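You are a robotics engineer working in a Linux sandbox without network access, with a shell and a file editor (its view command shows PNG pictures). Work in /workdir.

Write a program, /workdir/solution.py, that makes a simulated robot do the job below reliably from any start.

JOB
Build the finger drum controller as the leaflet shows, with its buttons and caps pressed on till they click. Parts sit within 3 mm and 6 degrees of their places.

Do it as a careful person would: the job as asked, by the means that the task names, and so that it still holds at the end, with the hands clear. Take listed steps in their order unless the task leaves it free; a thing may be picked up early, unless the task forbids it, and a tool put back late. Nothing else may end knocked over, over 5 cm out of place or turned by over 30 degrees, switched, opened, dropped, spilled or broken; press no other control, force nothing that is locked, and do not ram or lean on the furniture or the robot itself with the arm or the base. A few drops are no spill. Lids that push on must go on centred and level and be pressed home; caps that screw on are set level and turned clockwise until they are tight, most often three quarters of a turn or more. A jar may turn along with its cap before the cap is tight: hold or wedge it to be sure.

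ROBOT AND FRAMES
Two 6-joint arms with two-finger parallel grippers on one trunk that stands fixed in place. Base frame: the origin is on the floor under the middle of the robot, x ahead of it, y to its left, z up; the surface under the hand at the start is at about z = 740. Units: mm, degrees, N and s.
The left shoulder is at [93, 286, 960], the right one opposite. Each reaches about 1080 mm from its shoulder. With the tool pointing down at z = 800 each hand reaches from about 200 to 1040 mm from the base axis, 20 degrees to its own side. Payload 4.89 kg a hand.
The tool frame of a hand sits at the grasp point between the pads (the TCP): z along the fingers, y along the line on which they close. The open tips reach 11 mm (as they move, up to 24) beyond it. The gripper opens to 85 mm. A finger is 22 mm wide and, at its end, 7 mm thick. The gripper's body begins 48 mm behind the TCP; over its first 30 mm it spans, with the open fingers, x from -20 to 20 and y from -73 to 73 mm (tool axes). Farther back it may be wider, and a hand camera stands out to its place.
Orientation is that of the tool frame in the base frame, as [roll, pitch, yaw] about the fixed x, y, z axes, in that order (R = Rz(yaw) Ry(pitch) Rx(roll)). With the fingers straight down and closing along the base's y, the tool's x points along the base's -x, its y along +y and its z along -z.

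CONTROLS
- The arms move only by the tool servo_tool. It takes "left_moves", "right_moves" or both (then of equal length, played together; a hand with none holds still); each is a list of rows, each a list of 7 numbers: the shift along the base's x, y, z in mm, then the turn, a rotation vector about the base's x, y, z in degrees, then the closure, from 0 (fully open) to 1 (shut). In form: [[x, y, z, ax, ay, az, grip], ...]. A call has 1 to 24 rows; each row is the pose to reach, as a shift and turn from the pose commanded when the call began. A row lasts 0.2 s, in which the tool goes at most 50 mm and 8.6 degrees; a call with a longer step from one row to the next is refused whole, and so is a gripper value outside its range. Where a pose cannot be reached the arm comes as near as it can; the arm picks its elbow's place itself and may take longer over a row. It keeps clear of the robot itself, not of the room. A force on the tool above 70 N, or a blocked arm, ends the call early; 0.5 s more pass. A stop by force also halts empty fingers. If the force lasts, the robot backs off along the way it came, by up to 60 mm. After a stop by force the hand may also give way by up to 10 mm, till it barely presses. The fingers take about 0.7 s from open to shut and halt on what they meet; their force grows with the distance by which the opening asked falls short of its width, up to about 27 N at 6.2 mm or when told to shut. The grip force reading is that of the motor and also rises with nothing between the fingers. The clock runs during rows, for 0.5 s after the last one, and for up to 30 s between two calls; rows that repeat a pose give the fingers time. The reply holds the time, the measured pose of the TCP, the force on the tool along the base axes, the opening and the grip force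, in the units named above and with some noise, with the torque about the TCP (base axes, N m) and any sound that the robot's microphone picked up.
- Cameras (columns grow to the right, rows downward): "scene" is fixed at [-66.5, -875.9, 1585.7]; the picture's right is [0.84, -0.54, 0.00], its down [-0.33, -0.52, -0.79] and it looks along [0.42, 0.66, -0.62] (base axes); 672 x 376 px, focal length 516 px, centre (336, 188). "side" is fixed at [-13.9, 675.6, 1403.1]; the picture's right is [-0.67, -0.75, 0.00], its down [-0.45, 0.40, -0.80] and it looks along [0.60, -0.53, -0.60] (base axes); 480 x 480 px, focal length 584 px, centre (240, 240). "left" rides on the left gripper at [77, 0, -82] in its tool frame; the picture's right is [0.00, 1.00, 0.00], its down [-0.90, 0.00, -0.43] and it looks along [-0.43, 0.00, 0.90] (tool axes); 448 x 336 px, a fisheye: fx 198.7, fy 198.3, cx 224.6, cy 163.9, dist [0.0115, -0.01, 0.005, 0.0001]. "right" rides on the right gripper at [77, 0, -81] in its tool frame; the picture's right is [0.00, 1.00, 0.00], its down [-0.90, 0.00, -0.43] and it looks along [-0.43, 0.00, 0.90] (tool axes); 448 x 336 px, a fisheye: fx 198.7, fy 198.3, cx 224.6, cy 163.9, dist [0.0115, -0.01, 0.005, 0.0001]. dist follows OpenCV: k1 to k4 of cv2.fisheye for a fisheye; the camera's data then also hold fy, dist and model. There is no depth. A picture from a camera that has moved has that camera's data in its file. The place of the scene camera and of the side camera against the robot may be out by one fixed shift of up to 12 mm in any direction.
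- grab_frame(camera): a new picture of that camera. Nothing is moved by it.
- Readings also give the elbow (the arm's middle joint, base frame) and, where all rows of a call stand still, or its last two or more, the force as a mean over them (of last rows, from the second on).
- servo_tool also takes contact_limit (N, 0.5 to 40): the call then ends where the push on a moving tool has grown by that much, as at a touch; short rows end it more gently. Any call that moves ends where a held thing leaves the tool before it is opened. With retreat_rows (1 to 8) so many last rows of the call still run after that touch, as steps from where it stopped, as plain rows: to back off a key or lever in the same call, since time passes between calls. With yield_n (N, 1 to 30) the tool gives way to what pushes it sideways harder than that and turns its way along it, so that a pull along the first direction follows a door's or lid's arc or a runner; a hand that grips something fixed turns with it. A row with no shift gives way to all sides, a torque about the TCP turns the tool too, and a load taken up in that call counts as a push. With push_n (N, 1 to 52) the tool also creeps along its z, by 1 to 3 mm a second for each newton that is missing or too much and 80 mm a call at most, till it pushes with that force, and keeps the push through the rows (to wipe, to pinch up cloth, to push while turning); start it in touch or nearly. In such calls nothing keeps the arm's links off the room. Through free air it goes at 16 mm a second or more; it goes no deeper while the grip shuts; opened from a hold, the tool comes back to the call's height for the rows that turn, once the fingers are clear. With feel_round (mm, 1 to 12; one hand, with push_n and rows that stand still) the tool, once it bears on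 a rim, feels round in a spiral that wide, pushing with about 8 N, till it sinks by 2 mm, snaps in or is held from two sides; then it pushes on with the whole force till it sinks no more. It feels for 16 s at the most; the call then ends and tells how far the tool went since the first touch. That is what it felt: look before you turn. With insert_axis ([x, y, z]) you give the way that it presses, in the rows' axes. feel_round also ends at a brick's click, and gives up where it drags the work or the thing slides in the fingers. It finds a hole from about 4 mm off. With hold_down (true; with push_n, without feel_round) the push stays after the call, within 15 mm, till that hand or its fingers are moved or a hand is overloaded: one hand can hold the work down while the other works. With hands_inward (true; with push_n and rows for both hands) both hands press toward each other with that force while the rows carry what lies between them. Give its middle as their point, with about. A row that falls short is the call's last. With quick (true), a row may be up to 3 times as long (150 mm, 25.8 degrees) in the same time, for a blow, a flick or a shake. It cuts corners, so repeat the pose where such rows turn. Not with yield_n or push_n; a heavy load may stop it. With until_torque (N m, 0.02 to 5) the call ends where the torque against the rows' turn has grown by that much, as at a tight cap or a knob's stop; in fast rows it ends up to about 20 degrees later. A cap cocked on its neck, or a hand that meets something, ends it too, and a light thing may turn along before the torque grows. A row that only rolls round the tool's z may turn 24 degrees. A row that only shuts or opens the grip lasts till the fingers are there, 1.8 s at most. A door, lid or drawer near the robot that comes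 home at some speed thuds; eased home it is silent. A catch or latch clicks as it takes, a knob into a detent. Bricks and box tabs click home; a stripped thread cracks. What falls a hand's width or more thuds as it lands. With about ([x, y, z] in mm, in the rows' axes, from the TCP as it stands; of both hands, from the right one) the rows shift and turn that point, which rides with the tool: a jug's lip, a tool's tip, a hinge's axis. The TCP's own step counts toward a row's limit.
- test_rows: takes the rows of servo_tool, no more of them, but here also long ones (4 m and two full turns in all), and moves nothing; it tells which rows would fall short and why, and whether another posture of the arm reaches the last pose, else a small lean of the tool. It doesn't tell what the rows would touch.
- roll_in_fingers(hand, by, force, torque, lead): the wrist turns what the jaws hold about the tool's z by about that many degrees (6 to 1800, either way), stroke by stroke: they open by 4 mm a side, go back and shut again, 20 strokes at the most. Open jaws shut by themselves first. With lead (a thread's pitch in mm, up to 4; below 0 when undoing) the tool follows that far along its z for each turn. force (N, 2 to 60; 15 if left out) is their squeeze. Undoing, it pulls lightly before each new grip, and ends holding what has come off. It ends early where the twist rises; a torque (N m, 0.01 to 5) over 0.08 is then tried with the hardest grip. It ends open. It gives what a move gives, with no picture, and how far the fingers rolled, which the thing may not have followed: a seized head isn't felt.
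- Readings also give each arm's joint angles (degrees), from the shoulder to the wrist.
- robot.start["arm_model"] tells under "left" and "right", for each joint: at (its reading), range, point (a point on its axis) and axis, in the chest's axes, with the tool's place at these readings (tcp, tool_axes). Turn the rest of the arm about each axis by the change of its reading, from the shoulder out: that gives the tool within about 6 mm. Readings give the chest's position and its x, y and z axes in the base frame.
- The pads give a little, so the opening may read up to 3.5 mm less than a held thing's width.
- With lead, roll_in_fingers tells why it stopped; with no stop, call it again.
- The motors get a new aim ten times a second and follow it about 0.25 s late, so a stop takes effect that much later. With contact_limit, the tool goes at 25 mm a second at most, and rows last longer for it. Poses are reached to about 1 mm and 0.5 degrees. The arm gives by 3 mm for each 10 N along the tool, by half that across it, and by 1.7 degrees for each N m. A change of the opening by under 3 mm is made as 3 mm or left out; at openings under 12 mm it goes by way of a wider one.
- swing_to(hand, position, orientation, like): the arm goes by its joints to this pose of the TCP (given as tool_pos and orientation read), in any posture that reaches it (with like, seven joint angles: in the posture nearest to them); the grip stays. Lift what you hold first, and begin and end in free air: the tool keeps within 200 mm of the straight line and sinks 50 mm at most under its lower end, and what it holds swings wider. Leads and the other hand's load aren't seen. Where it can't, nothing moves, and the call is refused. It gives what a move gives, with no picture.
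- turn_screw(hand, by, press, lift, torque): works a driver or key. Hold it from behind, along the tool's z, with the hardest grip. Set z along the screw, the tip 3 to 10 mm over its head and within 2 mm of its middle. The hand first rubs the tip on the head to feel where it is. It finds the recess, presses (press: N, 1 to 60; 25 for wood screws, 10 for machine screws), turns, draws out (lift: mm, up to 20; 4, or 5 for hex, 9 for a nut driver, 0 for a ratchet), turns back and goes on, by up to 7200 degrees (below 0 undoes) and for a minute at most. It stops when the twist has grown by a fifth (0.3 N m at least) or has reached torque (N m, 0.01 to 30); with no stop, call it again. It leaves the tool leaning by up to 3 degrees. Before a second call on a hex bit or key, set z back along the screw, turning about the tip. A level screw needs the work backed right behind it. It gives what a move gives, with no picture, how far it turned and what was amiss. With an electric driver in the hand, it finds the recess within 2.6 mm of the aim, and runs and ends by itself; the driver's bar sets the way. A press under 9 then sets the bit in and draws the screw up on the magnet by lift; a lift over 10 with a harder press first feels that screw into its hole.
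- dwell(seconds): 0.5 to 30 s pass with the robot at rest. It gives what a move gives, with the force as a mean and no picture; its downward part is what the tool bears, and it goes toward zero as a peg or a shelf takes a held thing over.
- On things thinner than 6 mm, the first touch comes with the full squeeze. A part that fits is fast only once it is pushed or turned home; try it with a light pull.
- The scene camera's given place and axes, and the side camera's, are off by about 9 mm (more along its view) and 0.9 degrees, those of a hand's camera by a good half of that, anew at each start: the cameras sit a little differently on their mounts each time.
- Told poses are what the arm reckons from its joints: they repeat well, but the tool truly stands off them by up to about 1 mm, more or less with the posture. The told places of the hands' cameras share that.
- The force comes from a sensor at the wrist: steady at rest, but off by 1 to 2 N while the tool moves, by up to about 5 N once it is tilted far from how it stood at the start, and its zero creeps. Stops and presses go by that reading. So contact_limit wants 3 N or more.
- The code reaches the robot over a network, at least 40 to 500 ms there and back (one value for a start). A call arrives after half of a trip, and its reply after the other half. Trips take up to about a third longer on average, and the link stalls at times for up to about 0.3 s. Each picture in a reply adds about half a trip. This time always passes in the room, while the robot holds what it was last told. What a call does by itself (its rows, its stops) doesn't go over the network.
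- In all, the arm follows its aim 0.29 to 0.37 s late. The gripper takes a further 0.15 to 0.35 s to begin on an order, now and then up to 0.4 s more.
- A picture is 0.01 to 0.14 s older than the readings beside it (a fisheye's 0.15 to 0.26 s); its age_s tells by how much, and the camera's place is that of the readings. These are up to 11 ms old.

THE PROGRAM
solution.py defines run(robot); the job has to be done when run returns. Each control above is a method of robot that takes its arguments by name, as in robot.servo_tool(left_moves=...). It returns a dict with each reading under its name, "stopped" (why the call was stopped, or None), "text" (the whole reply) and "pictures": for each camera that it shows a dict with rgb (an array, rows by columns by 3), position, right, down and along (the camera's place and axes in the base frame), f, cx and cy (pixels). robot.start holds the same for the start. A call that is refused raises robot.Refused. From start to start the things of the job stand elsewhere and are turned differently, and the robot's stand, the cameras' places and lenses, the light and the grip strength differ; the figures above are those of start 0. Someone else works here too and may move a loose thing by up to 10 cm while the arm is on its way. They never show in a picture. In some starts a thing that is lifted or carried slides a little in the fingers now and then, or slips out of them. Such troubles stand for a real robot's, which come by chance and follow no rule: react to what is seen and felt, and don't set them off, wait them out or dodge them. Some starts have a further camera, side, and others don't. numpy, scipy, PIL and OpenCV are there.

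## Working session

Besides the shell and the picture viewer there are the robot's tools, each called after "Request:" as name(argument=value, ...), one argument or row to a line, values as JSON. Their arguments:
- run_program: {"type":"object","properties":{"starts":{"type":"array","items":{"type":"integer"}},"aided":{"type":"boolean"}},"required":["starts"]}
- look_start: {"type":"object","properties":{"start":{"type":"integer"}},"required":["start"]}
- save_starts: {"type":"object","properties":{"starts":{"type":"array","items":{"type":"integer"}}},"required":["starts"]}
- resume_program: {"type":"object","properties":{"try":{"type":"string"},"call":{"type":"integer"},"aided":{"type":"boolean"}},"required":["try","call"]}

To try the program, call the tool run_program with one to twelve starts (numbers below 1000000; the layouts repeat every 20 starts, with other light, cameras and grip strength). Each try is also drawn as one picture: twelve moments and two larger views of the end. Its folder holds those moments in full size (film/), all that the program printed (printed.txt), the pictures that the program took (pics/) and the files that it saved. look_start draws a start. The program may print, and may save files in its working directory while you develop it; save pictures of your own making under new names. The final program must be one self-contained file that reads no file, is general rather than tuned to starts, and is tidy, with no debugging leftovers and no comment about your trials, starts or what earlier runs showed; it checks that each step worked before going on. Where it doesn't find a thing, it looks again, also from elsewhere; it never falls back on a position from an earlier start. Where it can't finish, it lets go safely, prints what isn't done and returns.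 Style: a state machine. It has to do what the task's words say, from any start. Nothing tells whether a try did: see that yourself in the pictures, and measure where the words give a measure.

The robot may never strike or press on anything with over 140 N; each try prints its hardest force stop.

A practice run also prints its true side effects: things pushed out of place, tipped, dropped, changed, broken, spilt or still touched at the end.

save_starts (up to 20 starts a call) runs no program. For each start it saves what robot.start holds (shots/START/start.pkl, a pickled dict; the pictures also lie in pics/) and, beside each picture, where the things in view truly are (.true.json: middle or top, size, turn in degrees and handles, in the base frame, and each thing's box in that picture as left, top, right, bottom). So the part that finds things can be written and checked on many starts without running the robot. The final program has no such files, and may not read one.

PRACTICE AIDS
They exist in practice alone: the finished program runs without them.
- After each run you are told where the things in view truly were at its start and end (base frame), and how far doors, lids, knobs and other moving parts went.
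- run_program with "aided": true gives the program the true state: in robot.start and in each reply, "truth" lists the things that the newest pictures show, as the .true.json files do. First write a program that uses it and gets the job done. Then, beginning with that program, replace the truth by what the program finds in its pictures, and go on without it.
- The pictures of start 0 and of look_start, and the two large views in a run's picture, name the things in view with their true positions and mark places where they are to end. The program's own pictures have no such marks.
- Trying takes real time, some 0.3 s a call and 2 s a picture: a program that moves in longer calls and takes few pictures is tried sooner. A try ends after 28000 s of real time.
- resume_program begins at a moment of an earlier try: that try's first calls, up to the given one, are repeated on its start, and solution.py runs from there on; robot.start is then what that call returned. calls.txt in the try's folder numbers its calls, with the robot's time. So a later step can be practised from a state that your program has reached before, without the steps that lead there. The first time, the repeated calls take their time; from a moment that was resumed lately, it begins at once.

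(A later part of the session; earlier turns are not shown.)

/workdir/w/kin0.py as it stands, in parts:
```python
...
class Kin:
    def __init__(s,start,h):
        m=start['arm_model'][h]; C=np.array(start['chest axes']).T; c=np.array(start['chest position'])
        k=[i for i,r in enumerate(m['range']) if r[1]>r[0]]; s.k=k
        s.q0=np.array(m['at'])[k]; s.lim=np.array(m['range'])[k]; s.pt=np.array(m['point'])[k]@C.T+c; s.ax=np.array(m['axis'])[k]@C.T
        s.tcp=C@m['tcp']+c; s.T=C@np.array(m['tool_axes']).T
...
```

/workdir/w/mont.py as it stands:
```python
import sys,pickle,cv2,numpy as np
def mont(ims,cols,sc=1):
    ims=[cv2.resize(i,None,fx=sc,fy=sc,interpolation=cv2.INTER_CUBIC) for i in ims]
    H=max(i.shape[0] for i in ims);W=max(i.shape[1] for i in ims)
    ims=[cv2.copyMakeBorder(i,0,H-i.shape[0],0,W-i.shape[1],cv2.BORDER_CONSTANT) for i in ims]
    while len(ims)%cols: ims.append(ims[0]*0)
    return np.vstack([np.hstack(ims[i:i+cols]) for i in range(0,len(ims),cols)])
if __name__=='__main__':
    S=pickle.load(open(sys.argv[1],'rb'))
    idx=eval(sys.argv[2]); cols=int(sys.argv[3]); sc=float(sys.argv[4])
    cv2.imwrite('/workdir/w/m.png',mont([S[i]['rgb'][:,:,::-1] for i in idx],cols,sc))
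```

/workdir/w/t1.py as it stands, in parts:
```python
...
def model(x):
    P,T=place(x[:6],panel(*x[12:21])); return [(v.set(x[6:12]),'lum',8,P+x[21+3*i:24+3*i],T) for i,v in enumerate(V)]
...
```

View /workdir/w/m.png

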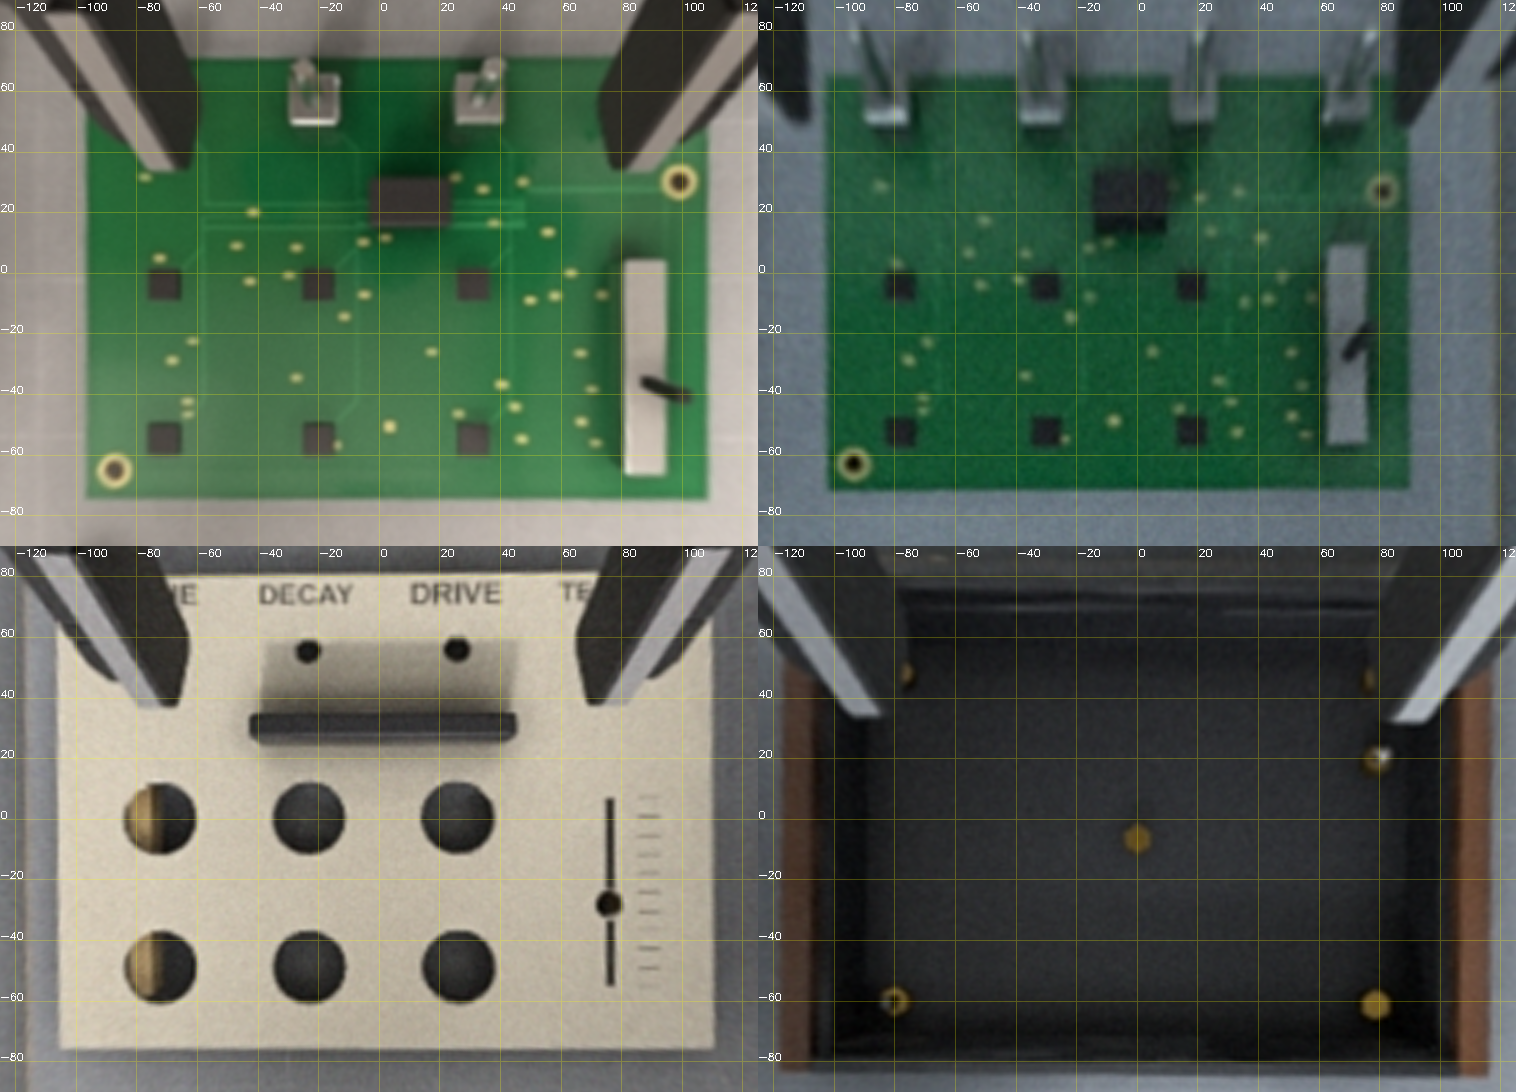

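```bash
mkdir -p /workdir/src; cd /workdir; cat > src/p1.py <<'E'
"""Builds the finger drum controller: circuit board, top panel, six buttons, four encoder caps, fader cap.

Units are mm, degrees and N. A part's own frame has X to the player's right, Y away from the player and Z up.
"""
from collections import Counter, namedtuple
from dataclasses import dataclass, field
from functools import cached_property
from itertools import product

import cv2
import numpy as np
from numpy.linalg import norm
from scipy import ndimage
from scipy.spatial.transform import Rotation

UP = np.array([0.0, 0.0, 1.0])


class Fault(Exception):
    """A step did not work as planned."""


# ---------------------------------------------------------------- geometry

def rot(x, y, z):
    return Rotation.from_rotvec([x, y, z], degrees=True).as_matrix()


def rotvec(R):
    return Rotation.from_matrix(R).as_rotvec(degrees=True)


def unit(v):
    return v / (norm(v, axis=-1, keepdims=True) + 1e-9)


def wrap(angle):
    return (angle + 180) % 360 - 180


def heading(v):
    return np.degrees(np.arctan2(v[1], v[0]))


def tilt_of(R):
    return np.degrees(np.arccos(np.clip(R[2, 2], -1, 1)))


def swing(a, b):
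    """The shortest turn that takes the direction a to b."""
    axis = np.cross(a, b)
    return rot(*unit(axis) * np.degrees(np.arctan2(norm(axis), np.dot(a, b))))


def down(yaw, lean=0.0, roll=0.0):
    """Fingers down; at yaw 0 the camera is on the robot's side, and a lean swings the fingers away from it."""
    return rot(0, 0, yaw) @ rot(0, -lean, 0) @ rot(roll, 0, 0) @ np.diag([-1.0, 1.0, -1.0])


def ramp(x, low, high):
    return np.clip((x - low) / (high - low), 0, 1)


class Pose(namedtuple("Pose", "p R")):
    def __call__(self, points):
        return np.asarray(points, float) @ self.R.T + self.p

    def __matmul__(self, other):
        return Pose(self(other.p), self.R @ other.R)

    def inverse(self):
        return Pose(-self.p @ self.R, self.R.T)

    def shifted(self, by):
        return Pose(self.p + by, self.R)

    def nudged(self, x):
        return Pose(self.p + x[:3], rot(*x[3:6]) @ self.R)

    @property
    def yaw(self):
        return heading(self.R[:, 0])


def level(x, y, z, yaw=0.0):
    return Pose(np.array([x, y, z], float), rot(0, 0, yaw))


def box(xs, ys, zs):
    return np.array(list(product(xs, ys, zs)), float)


def slab(x, y, half_x, half_y, *zs):
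    return box((x - half_x, x + half_x), (y - half_y, y + half_y), zs)


def drum(x, y, radius, *zs, count=24):
    a = np.arange(count) * 2 * np.pi / count
    return np.vstack([np.c_[x + radius * np.cos(a), y + radius * np.sin(a), np.full(count, z)] for z in zs])


def round_edge(x, y, radius, z, count, sign=1):
    """Points and tangents of an edge; the bright side lies to the left of the tangent."""
    points = drum(x, y, radius, z, count=count)
    return np.c_[points, sign * unit(np.cross(UP, points - [x, y, z]))]


def square_edge(x, y, half_x, half_y, z, step, sign=1):
    corners = slab(x, y, half_x, half_y, z)[[0, 2, 3, 1]]
    rows = []
    for a, b in zip(corners, np.roll(corners, -1, 0)):
        count = max(2, int(norm(b - a) / step))
        rows += [[*(a + (b - a) * (i + 1) / (count + 1)), *(sign * unit(b - a))] for i in range(count)]
    return np.array(rows)


# ---------------------------------------------------------------- the kit

# How a surface counts in a picture: as the part's colour, as dark, as a bright or dark mark; and its shade for edges.
COLOUR, BLACK, METAL, METAL_END = (1, 0, 0, 1), (-0.3, 1, 0, 0), (0, -0.2, 0, 1), (0, -0.2, 0, 0)
BRIGHT_MARK, DARK_MARK = (0, 0, 3, 0), (0, 0, -3, 0)
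# Hue, its tolerance, and the least saturation.
HUES = {"red": (0, 9, 0.45), "orange": (21, 10, 0.45), "yellow": (45, 11, 0.55), "blue": (218, 22, 0.4),
        "green": (140, 35, 0.2), "cream": (40, 25, 0.08), "brown": (28, 22, 0.3), "silver": (0, 0, 1)}

BUTTON_HOLES = [(x, y) for y in (-2, -50) for x in (-72, -24, 24)]
BUTTON_COLOURS = ["red", "yellow", "blue", "blue", "red", "yellow"]
ENCODERS = [(x, 52) for x in (-72, -24, 24, 72)]
FADER = (72, -30)
PINS = [(-88, -60), (88, 30)]
POSTS = [(0, 0), (88, -60), (88, 60), (-88, 60)]


@dataclass(eq=False)
class Model:
    name: str
    colour: str
    solids: list  # convex bodies: points, surface
    marks: list  # flat marks: points, surface, the way they face
    edges: list = field(default_factory=list)  # picture channel, least step, points and tangents
    rests: tuple = ()  # the ways it can lie: orientation, height of its origin, yaws that look different

    @cached_property
    def points(self):
        return np.vstack([points for points, _ in self.solids])


def button(colour):
    return Model(colour + " button", colour,
                 [(drum(0, 0, 11.3, -13.5, 1.5), COLOUR), (drum(0, 0, 14.5, 1.5, 9.5), BLACK),
                  (drum(0, 0, 12, 9.5, 13.5), COLOUR)], [],
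                 rests=((rot(0, 0, 0), 13.5, [0]), (rot(180, 0, 0), 13.5, [0]), (rot(77, 0, 0), 14, range(0, 360, 15))))


BUTTONS = {colour: button(colour) for colour in ("red", "yellow", "blue")}
ENCODER_CAP = Model("encoder cap", "silver", [(drum(0, 0, 9.5, -8.5, 8.5), METAL)],
                    [(drum(0, 0, 9.5, 8.5), (0, -0.2, 1, 0), UP), (drum(0, 0, 7, 8.5), (0, 1, 0, 1), UP),
                     (drum(0, 0, 9.5, -8.5), METAL_END, -UP), (drum(0, 0, 3, -8.5), (0, 0, -2, 1), -UP)],
                    rests=((rot(0, 0, 0), 8.5, [0]), (rot(180, 0, 0), 8.5, [0]),
                           (rot(90, 0, 0), 9.5, range(0, 360, 15))))
FADER_CAP = Model("fader cap", "orange", [(slab(0, 0, 11, 7, -7, 7), COLOUR)],
                  [(slab(0, 0, 10, 1, 7), BRIGHT_MARK, UP), (slab(0, 0, 2.5, 2.5, -7), DARK_MARK, -UP)],
                  rests=((rot(0, 0, 0), 7, range(0, 180, 15)), (rot(180, 0, 0), 7, range(0, 180, 15)),
                         (rot(90, 0, 0), 7, range(0, 360, 15)), (rot(0, 90, 0), 11, range(0, 360, 15))))
# The origins of the three large parts lie in their top faces.
CASE = Model("case", "brown", [(slab(0, 0, 116, 81.5, 0), (0, 0.5, 0, 0))],
             [(slab(x, 0, 5, 81.5, 0), (3, 0, 0, 1), UP) for x in (-111, 111)]
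             + [(drum(x, y, 4.5, -24), (10, 0, 0, 1), UP) for x, y in POSTS + PINS],
             [("blue", 4, square_edge(0, 0, 116, 81.5, 0, 5, -1))])
POST_EDGES = [("warm", 4, np.vstack([round_edge(x, y, 4.2, -24.2, 10) for x, y in POSTS + PINS]))]
CIRCUIT = Model("circuit board", "green", [(slab(0, 0, 97, 69, 0), COLOUR)],
                [(slab(x, y, 5, 5, 3), (-1, 2, 0, 0), UP) for x, y in BUTTON_HOLES]
                + [(slab(72, -28, 6, 32, 6), (-1, 0, 0, 0), UP), (slab(4, 22, 12, 7, 10), (-1, 2, 0, 0), UP)],
                [("green", 3, square_edge(0, 0, 97, 69, 0, 4)),
                 ("red", 6, np.vstack([round_edge(x, y, 5.3, 0, 14) for x, y in PINS]))])
PANEL = Model("top panel", "cream", [(slab(0, 0, 105, 76, 0), (0.5, -0.5, 0, 1))],
              [(drum(x, y, 11.5, 0), (-0.5, 1.5, 0, 0), UP) for x, y in BUTTON_HOLES]
              + [(slab(0, 25, 40, 4, 7), (-0.5, 1.5, 0, 0), UP)],
              [("grey", 8, square_edge(0, 0, 105.1, 76.2, 0, 4)),
               ("grey", 8, np.vstack([round_edge(x, y, 11.5, 0, 20, -1) for x, y in BUTTON_HOLES]))])


# ---------------------------------------------------------------- the hand

def tip_reach(opening):
    """How far the fingertips stand beyond the TCP."""
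    return float(np.interp(opening, [0, 30, 51, 70, 85], [24.3, 24, 21, 16, 11]))


def finger_boxes(opening):
    half, tip = opening / 2, tip_reach(opening)
    sizes = [(11, 0, 7.5, tip - 19, tip), (11, 0, 14, tip - 38, tip - 19), (19, -half / 2, 30, -48, tip - 38)]
    return [((-x, x), (side * (half + y0), side * (half + y1)), (z0, z1))
            for side in (-1, 1) for x, y0, y1, z0, z1 in sizes]


BODY_BOXES = [((-20, 20), (-73, 73), (-78, -48)), ((-38, 38), (-45, 45), (-190, -66))]
CAMERA_BOX = ((38, 100), (-25, 25), (-115, -68))


def surface_points(boxes, step):
    return np.vstack([box(*[np.linspace(a, b, int(abs(b - a) / step) + 2) for a, b in spans]) for spans in boxes])


# ---------------------------------------------------------------- pictures

@dataclass
class Mount:
    """What is known of one hand camera: how it sits off its told place, and its colour cast."""
    offset: np.ndarray = field(default_factory=lambda: np.zeros(6))
    balance: np.ndarray = None


class View:
    """A picture of a hand's fisheye camera."""

    def __init__(self, picture, mount, tool, opening):
        u, _, v = np.linalg.svd(np.array([picture["right"], picture["down"], picture["along"]], float).T)
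        self.told = Pose(np.array(picture["position"], float), u @ v)
        self.focal = np.array([picture["f"], picture["fy"]])
        self.centre = np.array([picture["cx"], picture["cy"]])
        self.dist = picture["dist"]
        self.tool = tool
        self.set_offset(mount.offset)
        rgb = picture["rgb"].astype(np.float32)
        rows, cols = np.indices(rgb.shape[:2])
        valid = (np.hypot(cols - self.centre[0], rows - self.centre[1]) < 215).astype(np.uint8)
        for spans in finger_boxes(opening) + BODY_BOXES[:1]:
            outline = cv2.convexHull(self.project(tool(surface_points([spans], 12))).astype(np.int32))
            cv2.fillConvexPoly(valid, outline, 0)
        self.valid = cv2.erode(valid, np.ones((5, 5), np.uint8), borderValue=0).astype(np.float32)
        if mount.balance is None:
            lit = rgb[(self.valid > 0) & (rgb.mean(2) > 60)]
            mount.balance = 1 / np.median(lit / lit.mean(1, keepdims=True), 0)
        self.rgb = (rgb * mount.balance).astype(np.float32)

    def set_offset(self, offset):
        self.camera = self.told @ Pose(offset[:3], rot(*offset[3:]))

    @cached_property
    def channels(self):
        r, g, b = self.rgb.transpose(2, 0, 1)
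        return {"grey": (r + g + b) / 3, "green": g - (r + b) / 2, "red": r, "blue": b, "warm": r - b}

    def project(self, points):
        q = (points - self.camera.p) @ self.camera.R
        radius = np.hypot(q[..., 0], q[..., 1]) + 1e-9
        angle = np.arctan2(radius, q[..., 2])
        bent = angle * np.polyval([*self.dist[::-1], 1], np.minimum(angle, 1.4) ** 2)
        return q[..., :2] * (bent / radius)[..., None] * self.focal + self.centre

    def sees(self, points):
        """The share of these points that is in plain view."""
        return float(ndimage.map_coordinates(self.valid, self.project(points).T[::-1], order=0).mean())

    def overhead(self, centre, half, step):
        """The level plane round a point as seen in this picture: x along the columns, y along the rows."""
        ticks = np.arange(-round(half / step), round(half / step) + 1) * step
        points = centre + np.stack([*np.meshgrid(ticks, ticks), np.zeros((len(ticks),) * 2)], -1)
        pixels = self.project(points).astype(np.float32)
        return (np.maximum(cv2.remap(self.rgb, pixels, None, cv2.INTER_CUBIC), 0),
                cv2.remap(self.valid, pixels, None, cv2.INTER_LINEAR))


def blur(image, sigma):
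    return cv2.GaussianBlur(image, (0, 0), sigma)


def colour_share(rgb, colour):
    hue, tolerance, least = HUES[colour]
    hsv = cv2.cvtColor(rgb, cv2.COLOR_RGB2HSV)
    saturation = hsv[..., 1] * hsv[..., 2] / (hsv[..., 2] + 8)
    return (ramp(saturation, least * 0.7, least * 1.2) * ramp(hsv[..., 2], 25, 45)
            * ramp(abs(wrap(hsv[..., 0] - hue)), tolerance + 3, tolerance - 3))


def edge_field(image):
    """Edge strength, and edge direction as a vector of twice its angle."""
    image = image.reshape(*image.shape[:2], -1)
    gy, gx = np.gradient(image, axis=(0, 1))
    vector = np.stack([(gx * gx - gy * gy).mean(2), (2 * gx * gy).mean(2)], -1)
    return np.sqrt(norm(vector, axis=-1, keepdims=True)), unit(vector)


class Matcher:
    """Compares a drawing of a model with pictures, over all level shifts round a point."""

    def __init__(self, model, views, centre, reach, step):
        self.model, self.centre, self.step = model, np.array(centre, float), step
        self.half = round(1.25 * norm(model.points, axis=1).max() / step) + 5
        self.reach = round(reach / step)
        self.evidence = [(view.camera.p, self.features(view)) for view in views]

    def features(self, view):
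        rgb, valid = view.overhead(self.centre, (self.half + self.reach) * self.step, self.step)
        pixel = max(norm(view.camera.p - self.centre) / view.focal[0] / self.step, 1)
        rgb = blur(rgb, 0.6 * pixel)
        grey = rgb.mean(2)
        ground = np.percentile(grey[valid > 0.5], 65) + 5 if valid.max() > 0.5 else 100
        colour = colour_share(rgb, self.model.colour)
        dark = ramp(rgb.max(2) / ground, 0.8, 0.45) * (1 - colour)
        relief = np.tanh((grey - blur(grey, 2.5 * pixel)) / (0.12 * ground))
        strength, direction = edge_field(rgb / ground)
        strength = np.tanh(strength * pixel / 0.07)
        stack = np.dstack([2 * colour - 1, 2 * dark - 1, relief, strength * direction, np.ones_like(grey)])
        return (stack * valid[..., None]).astype(np.float32)

    def drawing(self, pose, eye):
        size, fine = 2 * self.half + 1, 3
        layers = sorted(self.model.solids, key=lambda solid: -norm(pose(solid[0].mean(0)) - eye))
        layers += [(points, surface) for points, surface, facing in self.model.marks
                   if pose.R @ facing @ (eye - pose(points[0])) > 0]
        canvas = np.zeros((size * fine, size * fine), np.uint8)
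        for index, (points, _) in enumerate(layers):
            rays = pose(points) - eye
            flat = (eye + rays * (self.centre[2] - eye[2]) / rays[:, 2:] - self.centre)[:, :2]
            pixels = (flat / self.step + self.half + 0.5) * fine - 0.5
            cv2.fillConvexPoly(canvas, cv2.convexHull(np.round(pixels * 16).astype(np.int32)), index + 1, shift=4)
        palette = np.float32([(0, 0, 0, 0, 0)] + [(*surface[:3], surface[3], 1 - surface[3]) for _, surface in layers])
        paint = cv2.resize(palette[canvas], (size, size), interpolation=cv2.INTER_AREA)
        strength, direction = edge_field(blur(np.ascontiguousarray(paint[..., 3:]), 0.7))
        strength = np.minimum(strength, 0.25) * 12 * max(1, 1 / self.step)
        return np.dstack([paint[..., :3], strength * direction, -0.25 * strength]).astype(np.float32)

    def match(self, R, z):
        """The best place for this orientation and height: score, pose, and the score's share of a perfect one."""
        pose, total, perfect = Pose(np.r_[self.centre[:2], z], R), 0, 0
        for eye, features in self.evidence:
            drawing = self.drawing(pose, eye)
            total = total + cv2.matchTemplate(features, drawing, cv2.TM_CCORR)
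            perfect += abs(drawing[..., :3]).sum() - 3 * drawing[..., 5].sum()
        row, col = np.unravel_index(total.argmax(), total.shape)
        shift, score = [], total[row, col]
        for line, i in ((total[row], col), (total[:, col], row)):
            a, b, c = line[i - 1:i + 2] if 0 < i < len(line) - 1 else (0, 1, 0)
            part = 0.5 * (a - c) / min(a - 2 * b + c, -1e-6)
            shift.append((i + part - self.reach) * self.step)
            score += 0.25 * (c - a) * part
        return Match(score, pose.shifted([*shift, 0]), score / perfect)

    def polish(self, best, moves, scales=(1, 0.5, 0.25)):
        """Climbs to the best match; a move is a turn about the base's axes and a change of height."""
        for scale, move in product(scales, moves):
            for sign in (scale, -scale):
                before = best
                for _ in range(4):
                    other = self.match(rot(*np.multiply(move[:3], sign)) @ best.pose.R, best.pose.p[2] + sign * move[3])
                    if other.score <= best.score:
                        break
                    best = other
                if best is not before:
                    break
        return best


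Match = namedtuple("Match", "score pose quality")


def best_of(matches):
    return max(matches, key=lambda match: match.score)


def find_edges(view, edges, pose, reach):
    """Looks across the model's edges in the picture; gives the points found, their pixels and normals."""
    found, sought = [], 0
    offsets = np.arange(-reach - 1, reach + 1.01, 0.5)
    for channel, least, edge in edges:
        points = edge[:, :3]
        pixels = view.project(pose(points))
        along = unit(view.project(pose(points + 0.2 * edge[:, 3:])) - pixels)
        across = along[:, ::-1] * [1, -1]
        grid = pixels[:, None, None] + offsets[:, None, None] * across[:, None, None] + box([-1, 0, 1], [0], [0])[
            :, :1] * along[:, None, None]
        profile = ndimage.map_coordinates(view.channels[channel], [grid[..., 1], grid[..., 0]], order=1).mean(2)
        slope = 2 * ndimage.gaussian_filter1d(profile, 1.6, axis=1, order=1, mode="nearest")
        each = np.arange(len(points))
        i = (slope[:, 2:-2] * np.exp(-0.35 * (offsets[2:-2] / reach) ** 2)).argmax(1) + 2
        i += np.argmax([slope[each, i + k] for k in (-1, 0, 1)], 0) - 1
        a, b, c = (slope[each, np.clip(i + k, 0, len(offsets) - 1)] for k in (-1, 0, 1))
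        shift = offsets[i] + 0.25 * (a - c) / np.minimum(a - 2 * b + c, -1e-6)
        visible = ndimage.map_coordinates(view.valid, pixels.T[::-1], order=0) > 0
        good = visible & (b > least) & (b >= a) & (b >= c)
        found.append(np.c_[points, pixels + shift[:, None] * across, across][good])
        sought += visible.sum()
    return np.vstack(found), sought


def edge_errors(view, found, pose):
    return ((view.project(pose(found[:, :3])) - found[:, 3:5]) * found[:, 5:]).sum(1)


def solve(errors, x, spread, scales):
    """Robust least squares, with a prior of the given spread round zero."""
    for scale in scales:
        e = errors(x)
        J = np.array([(errors(x + step) - e) / 1e-3 for step in np.eye(len(x)) * 1e-3]).T
        weight = 10 / (1 + (e / scale) ** 2)
        x = x - np.linalg.solve(J.T @ (J * weight[:, None]) + np.diag(1 / spread ** 2),
                                J.T @ (weight * e) + x / spread ** 2)
    return x


def fit_edges(edges, views, pose, spread=(10, 10, 10, 5, 5, 5), reaches=(8, 4, 2, 2)):
    """Refines a pose by the model's edges; gives it with the share of the edges in view that agree."""
    x = np.zeros(6)
    for reach in reaches:
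        seen = [find_edges(view, edges, pose.nudged(x), reach) for view in views]

        def errors(x):
            return np.concatenate([edge_errors(v, found, pose.nudged(x)) for v, (found, _) in zip(views, seen)])

        x = solve(errors, x, np.array(spread, float), np.array([0.3, 0.2, 0.15]) * reach)
    return pose.nudged(x), (abs(errors(x)) < 0.7).sum() / max(sum(sought for _, sought in seen), 60 * len(views))


def locate(model, views, guess, reach, yaws, heights=(0,)):
    """A large part that lies about level, within reach of a guess."""
    matcher = Matcher(model, views, guess.p, reach, 2.5)
    best = best_of(matcher.match(rot(0, 0, yaw) @ guess.R, guess.p[2] + dz) for yaw in yaws for dz in heights)
    matcher = Matcher(model, views, best.pose.p, 12, 2)
    best = best_of(matcher.match(rot(0, 0, yaw) @ best.pose.R, best.pose.p[2]) for yaw in (0, 180))
    return matcher.polish(best, [(0, 0, 3, 0), (0, 0, 0, 5)], (1, 0.4))


def calibrate(model, views, guess):
    """How a camera sits on its hand, from pictures of one flat part; gives the offset, the part's pose and a check."""
    seen = []
    for view in views:
        rough = locate(model, [view], guess, 40, [0], (-8, 0, 8)).pose
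        pose, agreeing = fit_edges(model.edges, [view], rough, (10, 10, 10, 1, 1, 5))
        seen.append(find_edges(view, model.edges, pose, 2)[0])

    def errors(x):
        for view in views:
            view.set_offset(x[6:12])
        slack = x[12:].reshape(-1, 3)
        return np.concatenate([edge_errors(view, found, guess.nudged(x).shifted(off))
                               for view, found, off in zip(views, seen, slack)])

    spread = np.r_[30, 30, 10, 0.3, 0.3, 5, 8, 8, 8, 0.6, 0.6, 0.6, [0.2] * 3 * len(views)]
    x = solve(errors, np.zeros(len(spread)), spread, (100, 10, 3, 1, 0.5, 0.3, 0.3))
    agreeing = fit_edges(model.edges, views, guess.nudged(x), reaches=(2,))[1]
    return x[6:12], guess.nudged(x), agreeing if norm(x[12:].reshape(-1, 3), axis=1).max() < 2 else 0
E
cat > w/tc.py <<'E'
import sys,pickle,time
sys.path.insert(0,'/workdir/src'); sys.path.insert(0,'/workdir/w')
from p1 import *
from mont import mont
np.set_printoptions(suppress=True,linewidth=200,precision=2)
def V(p,m): return View(p,m,Pose(*p['tool']),p['opening'])
def tru(p,n): return [t for t in p['truth'] if n in t['name']][0]
if __name__=='__main__':
  out={}
  for s in (21,47,69,90,113,138,155,179):
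    S=pickle.load(open(f'/workdir/runs/011_start{s}/shots.pkl','rb'))
    for h,tag,nm,M,z in(('right','pcb','circuit',CIRCUIT,751),('left','panel','panel',PANEL,760)):
        m=Mount(); V([p for p in S if p['hand']==h and p['tag']=='survey'][0],m)
        P=[p for p in S if p['tag']==tag]; t=tru(P[0],nm); t0=time.time()
        off,pose,ag=calibrate(M,[V(p,m) for p in P],level(t['centre'][0]+8,t['centre'][1]-8,z,t['yaw']+2))
        m.offset=off; out[s,h]=m
        cv=[V(p,m) for p in S if p['tag']=='case' and p['hand']==h]; tc=tru([p for p in S if p['tag']=='case'][0],'case')
        c=locate(CASE,cv[:1],level(tc['centre'][0]+10,tc['centre'][1]+10,783,0),40,range(0,180,6))
        cp,ca=fit_edges(CASE.edges+POST_EDGES,cv,c.pose)
        print(s,h[0],off,pose.p-[*t['centre'][:2],0],'%.2f ag %.2f'%(wrap(pose.yaw-t['yaw']),ag),'| case q%.2f'%c.quality,cp.p-[*tc['centre'][:2],0],'%.2f tilt %.2f ag %.2f'%(wrap(cp.yaw-tc['yaw']),tilt_of(cp.R),ca),'%.1fs'%(time.time()-t0))
  pickle.dump(out,open('/workdir/w/mounts.pkl','wb'))
E
python3 w/tc.py
```

```text
21 r [ 4.77  1.24  9.17 -0.12  0.24  0.52] [ -0.22   0.16 750.13] -0.54 ag 0.94 | case q0.71 [  0.52   0.35 782.03] -0.77 tilt 0.33 ag 0.85 6.8s
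21 l [ 7.51  3.22  6.03  0.38 -0.14 -0.26] [  0.22   0.38 758.4 ] 0.25 ag 0.98 | case q0.59 [ -0.21   0.41 779.69] 0.06 tilt 0.17 ag 0.67 8.3s
47 r [ 0.52  6.46  8.69  0.57 -0.25  0.2 ] [  0.4   -0.59 749.21] -0.50 ag 0.91 | case q0.57 [  0.81  -0.47 781.13] -0.75 tilt 0.45 ag 0.77 8.1s
47 l [ 1.85 -0.72  2.73  0.39  0.11  0.74] [  0.39  -0.55 759.31] -0.13 ag 0.99 | case q0.61 [  0.79  -1.4  783.56] -0.61 tilt 1.82 ag 0.75 6.8s
69 r [-4.14  2.7  -0.43  0.12 -0.39 -0.08] [ -0.11   0.65 750.59] 0.19 ag 0.95 | case q0.66 [ -0.55   0.38 782.46] 0.16 tilt 0.32 ag 0.77 5.2s
69 l [-2.5  -0.25 -0.05  0.19  0.39 -0.02] [ -0.9    0.14 758.39] 0.30 ag 0.98 | case q0.60 [ -0.82   0.23 780.28] 0.25 tilt 0.12 ag 0.72 6.5s
90 r [ 1.35  0.79  3.47 -0.18 -0.39 -0.25] [ -0.72  -0.14 749.92] -0.31 ag 0.96 | case q0.66 [ -0.51  -0.46 781.93] -0.36 tilt 0.18 ag 0.70 4.9s
90 l [ 0.06 -2.02  6.53  0.15  0.46  0.14] [ -0.09  -0.02 758.04] 0.03 ag 0.98 | case q0.66 [ -0.55  -0.14 780.18] -0.04 tilt 0.33 ag 0.83 6.9s
113 r [ 4.97 -0.02 15.37  0.06  0.34  0.75] [  0.02   0.02 750.05] -0.46 ag 0.95 | case q0.68 [  0.38   0.06 781.6 ] -0.53 tilt 0.21 ag 0.88 4.9s
113 l [ 1.68  3.49 -2.41 -0.15  0.12 -0.16] [  0.63   0.42 759.75] -0.09 ag 0.98 | case q0.56 [  1.54   2.91 778.89] -0.70 tilt 1.89 ag 0.65 5.5s
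138 r [ 1.18  3.39 -6.77 -0.04 -0.23  0.19] [  0.4    0.34 750.34] -0.82 ag 0.97 | case q0.69 [  0.38   0.34 782.11] -0.83 tilt 0.17 ag 0.86 5.0s
138 l [ 1.62 -3.4  -2.66  0.29  0.05 -0.02] [  0.29   0.29 758.62] -0.26 ag 0.99 | case q0.61 [  0.67   0.29 781.03] -0.29 tilt 0.05 ag 0.83 5.4s
155 r [ 6.13  1.87  0.59 -0.36  0.16  0.54] [  0.3    0.53 749.82] -0.26 ag 0.93 | case q0.65 [  0.47   0.45 781.67] -0.36 tilt 0.22 ag 0.73 5.0s
155 l [ 2.61  1.51  3.44 -0.19  0.27  0.35] [  0.36   0.36 758.81] 0.34 ag 0.98 | case q0.54 [  0.19   0.45 781.2 ] 0.21 tilt 0.29 ag 0.77 6.2s
179 r [ 2.13 -1.63  9.76 -0.45 -0.47  0.17] [ -0.35  -0.08 750.4 ] -0.27 ag 0.96 | case q0.69 [ -0.07  -0.54 782.04] -0.33 tilt 0.20 ag 0.75 6.5s
179 l [ 5.49 -0.72 -0.01 -0.08  0.22  0.22] [  0.84  -0.29 758.88] 0.03 ag 0.98 | case q0.60 [  0.53   0.   781.66] -0.03 tilt 0.43 ag 0.78 7.7s
```

```bash
cd /workdir; python3 - <<'E'
s=open('src/p1.py').read()
s=s.replace('''    edges: list = field(default_factory=list)  # picture channel, least step, points and tangents''','''    edges: list = field(default_factory=list)  # picture channel, least step, has a side wall, points and tangents''')
s=s.replace('''[("blue", 4, square_edge(0, 0, 116, 81.5, 0, 5, -1))])''','''[("not blue", 4, True, square_edge(0, 0, 116, 81.5, 0, 4))])''')
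s=s.replace('''[("warm", 4, np''','''[("warm", 4, True, np''').replace("-24.2, 10)","-24.2, 16)")
s=s.replace('("green", 3, square','("green", 3, True, square').replace('("red", 6, np','("red", 6, False, np').replace('("grey", 8, ','("grey", 8, True, ')
s=s.replace('"blue": b, "warm"','"not blue": -b, "warm"')
s=s.replace('''    for channel, least, edge in edges:
        points = edge[:, :3]
''','''    eye = pose.inverse()(view.camera.p)
    for channel, least, walled, edge in edges:
        if walled:  # where the side wall shows, the edge is not clean
            edge = edge[(np.cross(edge[:, 3:], UP) * unit(eye - edge[:, :3])).sum(1) < 0.05]
        points = edge[:, :3]
''')
s=s.replace('''        grid = pixels[:, None, None] + offsets[:, None, None] * across[:, None, None] + box([-1, 0, 1], [0], [0])[
            :, :1] * along[:, None, None]
        profile = ndimage.map_coordinates(view.channels[channel], [grid[..., 1], grid[..., 0]], order=1).mean(2)
''','''        line = pixels[:, None] + offsets[:, None] * across[:, None]
        profile = np.mean([ndimage.map_coordinates(view.channels[channel], (line + k * along[:, None]).T[::-1], order=1).T
                           for k in (-1, 0, 1)], 0)
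''')
s=s.replace('''def square_edge(x, y, half_x, half_y, z, step, sign=1):''','''def square_edge(x, y, half_x, half_y, z, step):''').replace("*(sign * unit(b - a))","*unit(b - a)")
s+='''

def recognise(model, views, centre, supports, reach=12):
    """How a small part lies near a point, on one of the given heights."""
    matcher = Matcher(model, views, centre, reach, 1.0)
    found = [best_of(matcher.match(rot(0, 0, yaw) @ R, z + height) for yaw in yaws for z in supports)
             for R, height, yaws in model.rests]
    return sorted(found, key=lambda match: -match.score)
'''
open('src/p1.py','w').write(s)
E
sed -i 's/cp,ca=fit_edges(CASE.edges+POST_EDGES,cv,c.pose)/cp,ca=fit_edges(CASE.edges+POST_EDGES,cv,c.pose,(10,10,10,.2,.2,5))/' w/tc.py; python3 w/tc.py
cat > w/tp.py <<'E'
from tc import *
M=pickle.load(open('/workdir/w/mounts.pkl','rb'))
def mod(n): return BUTTONS[n.split()[0]] if 'arcade' in n else ENCODER_CAP if 'encoder' in n else FADER_CAP
def cases():
  for s in (21,47,69,90,113,138,155,179):
    S=pickle.load(open(f'/workdir/runs/011_start{s}/shots.pkl','rb'))
    G={}
    for p in S:
        if p['tag']=='part': G.setdefault((p['part']['name'],tuple(p['part']['centre'])),[]).append(p)
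    for (n,c),P in G.items():
        L=[t for t in P[-1]['truth'] if t['name']==n]
        if not L: continue
        t=min(L,key=lambda t:norm(np.array(t['centre'])-c))
        yield s,t,mod(n),[V(p,M[s,p['hand']]) for p in P]
def overlay(v,m,pose,half=28):
    rgb,_=v.overhead(pose.p,half,0.35); im=np.clip(rgb,0,255).astype(np.uint8)[:,:,::-1].copy(); e=v.camera.p
    for pts in [a for a,_ in m.solids]+[a for a,_,f in m.marks if pose.R@f@(e-pose.p)>0]:
        r=pose(pts)-e; f=(e+r*(pose.p[2]-e[2])/r[:,2:]-pose.p)[:,:2]/0.35+round(half/0.35)
        cv2.polylines(im,[cv2.convexHull(np.round(f*16).astype(np.int32))],True,(0,255,0),1,cv2.LINE_AA,4)
    return im
if __name__=='__main__':
  ims=[]
  for s,t,m,vs in cases():
    t0=time.time(); c=np.array(t['centre'],float)
    r=recognise(m,vs,c+[3,-4,0],(739.3,748.3))
    b=Matcher(m,vs,r[0].pose.p,4,0.6); f=b.polish(b.match(r[0].pose.R,r[0].pose.p[2]),[(0,0,0,2),(0,0,8,0),(8,0,0,0),(0,8,0,0)])
    print(s,m.name[:9],'t%d y%d'%(t['tilt'],t['yaw']),[(int(tilt_of(x.pose.R)),int(x.score),round(float(x.quality),2)) for x in r],f.pose.p-c,'t%.0f az%.0f q%.2f'%(tilt_of(f.pose.R),heading(f.pose.R[:,2]),f.quality),'%.1fs'%(time.time()-t0))
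    if t['tilt']>5 or m is FADER_CAP: ims+=[overlay(v,m,f.pose) for v in vs[:2]]
  cv2.imwrite('/workdir/w/m.png',mont(ims,10,1))
E
cd w; python3 tp.py
```

```text
21 r [ 4.74  1.27  9.47 -0.1   0.25  0.38] [ -0.28   0.19 749.86] -0.39 ag 0.93 | case q0.71 [  0.64   0.29 782.03] -0.68 tilt 0.07 ag 0.83 7.0s
21 l [ 7.5   3.18  5.63  0.35 -0.14 -0.19] [  0.27   0.34 758.81] 0.16 ag 0.99 | case q0.58 [  0.07  -0.03 781.28] -0.02 tilt 0.32 ag 0.69 6.0s
47 r [ 0.44  6.47  8.97  0.59 -0.22  0.07] [  0.35  -0.58 748.94] -0.37 ag 0.91 | case q0.58 [  0.75  -0.54 781.23] -0.64 tilt 0.40 ag 0.77 6.5s
47 l [ 2.13 -0.8   2.75  0.36  0.03  0.79] [  0.47  -0.6  759.2 ] -0.22 ag 1.00 | case q0.61 [  1.74  -1.22 783.43] -0.61 tilt 1.09 ag 0.72 7.1s
69 r [-4.09  2.71 -0.49  0.12 -0.4  -0.05] [ -0.1    0.65 750.64] 0.16 ag 0.95 | case q0.66 [ -0.43   0.95 782.84] 0.22 tilt 0.39 ag 0.79 7.9s
69 l [-2.39 -0.38 -0.53  0.13  0.35  0.15] [ -0.81   0.11 758.82] 0.12 ag 1.00 | case q0.60 [ -0.69   0.14 781.43] 0.07 tilt 0.35 ag 0.72 8.7s
90 r [ 1.38  0.81  3.66 -0.16 -0.4  -0.28] [ -0.75  -0.12 749.75] -0.27 ag 0.96 | case q0.66 [ -0.45  -0.38 781.91] -0.32 tilt 0.16 ag 0.70 8.4s
90 l [ 0.24 -1.97  6.3   0.15  0.41  0.26] [ -0.    -0.06 758.23] -0.10 ag 1.00 | case q0.65 [ -0.46  -0.24 780.72] -0.15 tilt 0.38 ag 0.88 6.4s
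113 r [ 4.83 -0.03 15.56  0.08  0.38  0.65] [ -0.02   0.03 749.86] -0.36 ag 0.95 | case q0.68 [  0.43   0.11 781.47] -0.42 tilt 0.19 ag 0.88 4.8s
113 l [ 1.66  3.59 -2.38 -0.13  0.12 -0.14] [  0.71   0.36 759.67] -0.12 ag 1.00 | case q0.56 [  2.98   2.49 776.94] -0.19 tilt 0.08 ag 0.77 5.5s
138 r [ 1.16  3.39 -6.79 -0.04 -0.23  0.19] [  0.4    0.33 750.36] -0.82 ag 0.97 | case q0.69 [  0.44   0.5  782.25] -0.80 tilt 0.16 ag 0.88 6.3s
138 l [ 1.91 -3.51 -2.86  0.25 -0.02  0.15] [  0.38   0.24 758.74] -0.45 ag 1.00 | case q0.61 [  0.65   0.24 781.57] -0.49 tilt 0.22 ag 0.86 5.9s
155 r [ 6.14  1.88  0.7  -0.35  0.15  0.5 ] [  0.28   0.54 749.71] -0.21 ag 0.92 | case q0.65 [  0.53   0.57 781.65] -0.30 tilt 0.18 ag 0.73 5.2s
155 l [ 2.77  1.63  3.52 -0.16  0.22  0.38] [  0.43   0.34 758.68] 0.31 ag 1.00 | case q0.54 [  0.34   0.34 781.55] 0.23 tilt 0.39 ag 0.77 5.2s
179 r [ 2.05 -1.64  9.92 -0.44 -0.45  0.11] [ -0.38  -0.08 750.24] -0.20 ag 0.96 | case q0.69 [ -0.04  -0.32 782.1 ] -0.22 tilt 0.32 ag 0.75 5.0s
179 l [ 5.61 -0.65  0.06 -0.06  0.18  0.31] [  0.91  -0.34 758.75] -0.07 ag 0.98 | case q0.59 [  0.67  -0.12 781.98] -0.12 tilt 0.40 ag 0.76 6.1s
21 encoder c t0 y-44 [(0, 1297, 0.55), (180, 403, 0.23), (89, 156, 0.11)] [-0.37  0.43  0.3 ] t4 az-178 q0.58 1.4s
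21 encoder c t0 y1 [(0, 1247, 0.52), (180, 411, 0.24), (89, 155, 0.11)] [-0.45  0.47 -0.7 ] t3 az-135 q0.57 1.4s
21 fader cap t0 y143 [(0, 1668, 0.63), (89, 1297, 0.64), (180, 1070, 0.46), (89, 786, 0.4)] [ 0.05  1.42 -1.7 ] t0 az0 q0.72 4.3s
21 yellow bu t180 y-81 [(180, 3866, 0.71), (0, 2889, 0.49), (77, 14, 0.0)] [ 0.05  0.77 -1.7 ] t176 az63 q0.74 3.3s
21 blue butt t77 y-136 [(77, 2571, 0.44), (180, 263, 0.05), (0, -228, -0.04)] [-0.45  0.4  -2.7 ] t77 az3 q0.49 2.6s
21 red butto t76 y-99 [(77, 2928, 0.5), (180, 285, 0.05), (0, -125, -0.02)] [-0.45  0.91 -1.7 ] t75 az3 q0.54 2.8s
47 encoder c t0 y109 [(0, 1125, 0.49), (180, 334, 0.2), (89, 131, 0.1)] [ 0.48 -0.21 -0.2 ] t3 az135 q0.52 2.0s
47 encoder c t0 y-110 [(0, 1101, 0.48), (180, 303, 0.18), (89, 98, 0.09)] [ 0.23 -0.64 -0.7 ] t3 az137 q0.54 1.6s
47 fader cap t0 y-139 [(0, 1837, 0.74), (89, 1403, 0.72), (180, 1161, 0.53), (89, 639, 0.37)] [ 0.61  0.25 -1.2 ] t2 az180 q0.81 2.7s
47 red butto t0 y-17 [(0, 2293, 0.6), (180, 2016, 0.6), (77, 236, 0.06)] [-0.02 -1.51 -1.7 ] t11 az68 q0.58 1.8s
47 yellow bu t0 y118 [(0, 2362, 0.59), (180, 1840, 0.49), (77, 513, 0.11)] [ 0.81  0.12 -1.7 ] t2 az-90 q0.64 1.7s
47 blue butt t0 y35 [(0, 2172, 0.54), (180, 1785, 0.48), (77, 56, 0.01)] [ 0.85  0.8  -1.7 ] t12 az-93 q0.61 1.8s
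69 encoder c t90 y-1 [(89, 982, 0.51), (180, 418, 0.17), (0, -72, -0.02)] [ 0.05 -0.23  0.3 ] t88 az-90 q0.57 1.9s
69 encoder c t0 y74 [(0, 1280, 0.56), (180, 355, 0.21), (89, 184, 0.15)] [ 0.14  0.64 -0.2 ] t4 az167 q0.62 1.3s
69 fader cap t0 y65 [(0, 1689, 0.66), (89, 1273, 0.62), (180, 1045, 0.46), (89, 714, 0.38)] [-0.3   0.46 -0.7 ] t0 az0 q0.76 2.8s
69 red butto t0 y-110 [(0, 2286, 0.57), (180, 1906, 0.51), (77, 251, 0.06)] [-0.43  1.33 -2.2 ] t9 az-62 q0.61 1.7s
69 yellow bu t0 y-101 [(0, 2374, 0.59), (180, 1776, 0.48), (77, 662, 0.15)] [-0.18 -0.09 -2.2 ] t0 az0 q0.67 1.9s
69 blue butt t0 y-24 [(0, 2302, 0.57), (180, 1730, 0.46), (77, 198, 0.05)] [ 0.6   0.09 -2.7 ] t0 az0 q0.65 2.5s
90 encoder c t0 y160 [(0, 1310, 0.55), (180, 366, 0.21), (89, 128, 0.1)] [-0.83  0.68  0.3 ] t0 az0 q0.58 1.7s
90 encoder c t0 y-113 [(0, 1323, 0.56), (180, 386, 0.22), (89, 168, 0.13)] [-1.04  0.34 -0.7 ] t0 az0 q0.63 1.8s
90 fader cap t0 y-81 [(0, 1771, 0.67), (89, 1363, 0.63), (180, 1141, 0.48), (89, 625, 0.32)] [-1.05  0.94  0.3 ] t4 az-90 q0.75 2.6s
90 red butto t180 y-125 [(180, 3883, 0.7), (0, 2463, 0.41), (77, -23, -0.0)] [ 0.68  0.62 -1.7 ] t176 az27 q0.74 2.7s
90 yellow bu t180 y-16 [(180, 3834, 0.69), (0, 2667, 0.45), (77, 306, 0.05)] [ 0.71  0.53 -1.2 ] t174 az-20 q0.74 2.8s
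90 yellow bu t77 y105 [(77, 3309, 0.55), (180, 104, 0.02), (0, -562, -0.1)] [ 0.75  0.13 -2.2 ] t78 az-168 q0.60 2.7s
113 encoder c t0 y54 [(0, 1242, 0.53), (180, 317, 0.19), (89, 105, 0.08)] [ 0.19 -0.09 -1.2 ] t2 az180 q0.59 1.2s
113 encoder c t0 y14 [(0, 282, 0.13), (180, 108, 0.08), (89, 21, 0.02)] [ 0.21  1.14 -3.2 ] t2 az90 q0.18 1.2s
113 fader cap t90 y26 [(89, 1554, 0.57), (89, 808, 0.28), (180, 600, 0.18), (0, 244, 0.07)] [-0.58  0.33 -1.2 ] t90 az173 q0.69 3.9s
113 red butto t0 y-157 [(0, 2405, 0.61), (180, 1960, 0.54), (77, 105, 0.02)] [ 1.3   0.62 -2.2 ] t2 az0 q0.66 1.7s
113 yellow bu t0 y-17 [(0, 2465, 0.63), (180, 1906, 0.52), (77, 149, 0.04)] [ 1.1   0.19 -1.7 ] t0 az0 q0.70 1.8s
113 blue butt t0 y-155 [(0, 2246, 0.57), (180, 1821, 0.5), (77, 311, 0.08)] [ 1.82  1.13 -1.7 ] t11 az-129 q0.63 1.9s
138 encoder c t90 y14 [(89, 986, 0.55), (180, 485, 0.19), (0, 52, 0.02)] [ 0.48  0.76 -0.2 ] t89 az-77 q0.69 1.9s
138 encoder c t0 y90 [(0, 1370, 0.6), (180, 382, 0.23), (89, 169, 0.13)] [ 0.25  0.72 -0.7 ] t4 az155 q0.68 1.2s
138 fader cap t30 y127 [(0, 1610, 0.46), (89, 1408, 0.51), (180, 1195, 0.38), (89, 828, 0.34)] [-0.11  0.82 -0.2 ] t30 az177 q0.77 4.3s
138 red butto t0 y-104 [(0, 2378, 0.58), (180, 1759, 0.47), (77, 153, 0.04)] [ 0.61  0.19 -2.7 ] t0 az0 q0.67 1.7s
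138 yellow bu t0 y-122 [(0, 2469, 0.61), (180, 1900, 0.51), (77, 171, 0.04)] [ 0.35  0.51 -1.7 ] t2 az-90 q0.69 1.7s
138 blue butt t0 y178 [(0, 2224, 0.55), (180, 1805, 0.48), (77, 101, 0.02)] [ 0.83  0.5  -2.2 ] t2 az4 q0.62 1.7s
155 encoder c t0 y13 [(0, 1224, 0.52), (180, 377, 0.22), (89, 147, 0.11)] [ 0.13  0.53 -0.7 ] t2 az180 q0.56 1.2s
155 encoder c t0 y-138 [(0, 1500, 0.63), (180, 619, 0.36), (89, 300, 0.23)] [ 0.34  0.76 -0.7 ] t0 az0 q0.68 1.2s
155 fader cap t0 y174 [(0, 1751, 0.66), (89, 1328, 0.65), (180, 1103, 0.48), (89, 692, 0.37)] [ 0.93  1.09 -1.2 ] t6 az180 q0.75 2.6s
155 blue butt t78 y-86 [(77, 2670, 0.44), (180, 40, 0.01), (0, -574, -0.1)] [ 1.11  0.31 -1.2 ] t80 az176 q0.50 2.6s
155 yellow bu t77 y78 [(77, 3071, 0.51), (180, 474, 0.09), (0, -268, -0.05)] [ 0.64  0.18 -1.7 ] t77 az170 q0.58 2.6s
155 red butto t0 y180 [(0, 2861, 0.88), (180, 2431, 0.84), (77, 539, 0.15)] [ 1.53  2.1  -8.7 ] t0 az0 q0.87 1.7s
179 encoder c t0 y-119 [(0, 2078, 0.6), (180, 786, 0.31), (89, 333, 0.17)] [-0.63  0.59 -0.2 ] t0 az0 q0.64 1.8s
179 encoder c t0 y-55 [(0, 1228, 0.52), (180, 300, 0.18), (89, 133, 0.1)] [-0.39 -0.3   0.3 ] t0 az0 q0.56 1.2s
179 fader cap t0 y-14 [(0, 1781, 0.67), (89, 1272, 0.62), (180, 1041, 0.44), (89, 619, 0.36)] [-0.46  0.09 -0.2 ] t2 az-176 q0.73 4.6s
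179 red butto t0 y27 [(0, 2250, 0.56), (180, 1858, 0.5), (77, 67, 0.02)] [ 1.    1.39 -1.7 ] t9 az-58 q0.61 2.8s
179 yellow bu t0 y56 [(0, 2367, 0.59), (180, 1782, 0.48), (77, 112, 0.03)] [ 1.27 -0.16 -2.2 ] t2 az-90 q0.66 2.8s
179 blue butt t0 y95 [(0, 2190, 0.54), (180, 1712, 0.46), (77, -22, -0.01)] [ 1.43 -0.02 -2.2 ] t2 az0 q0.62 2.9s
```

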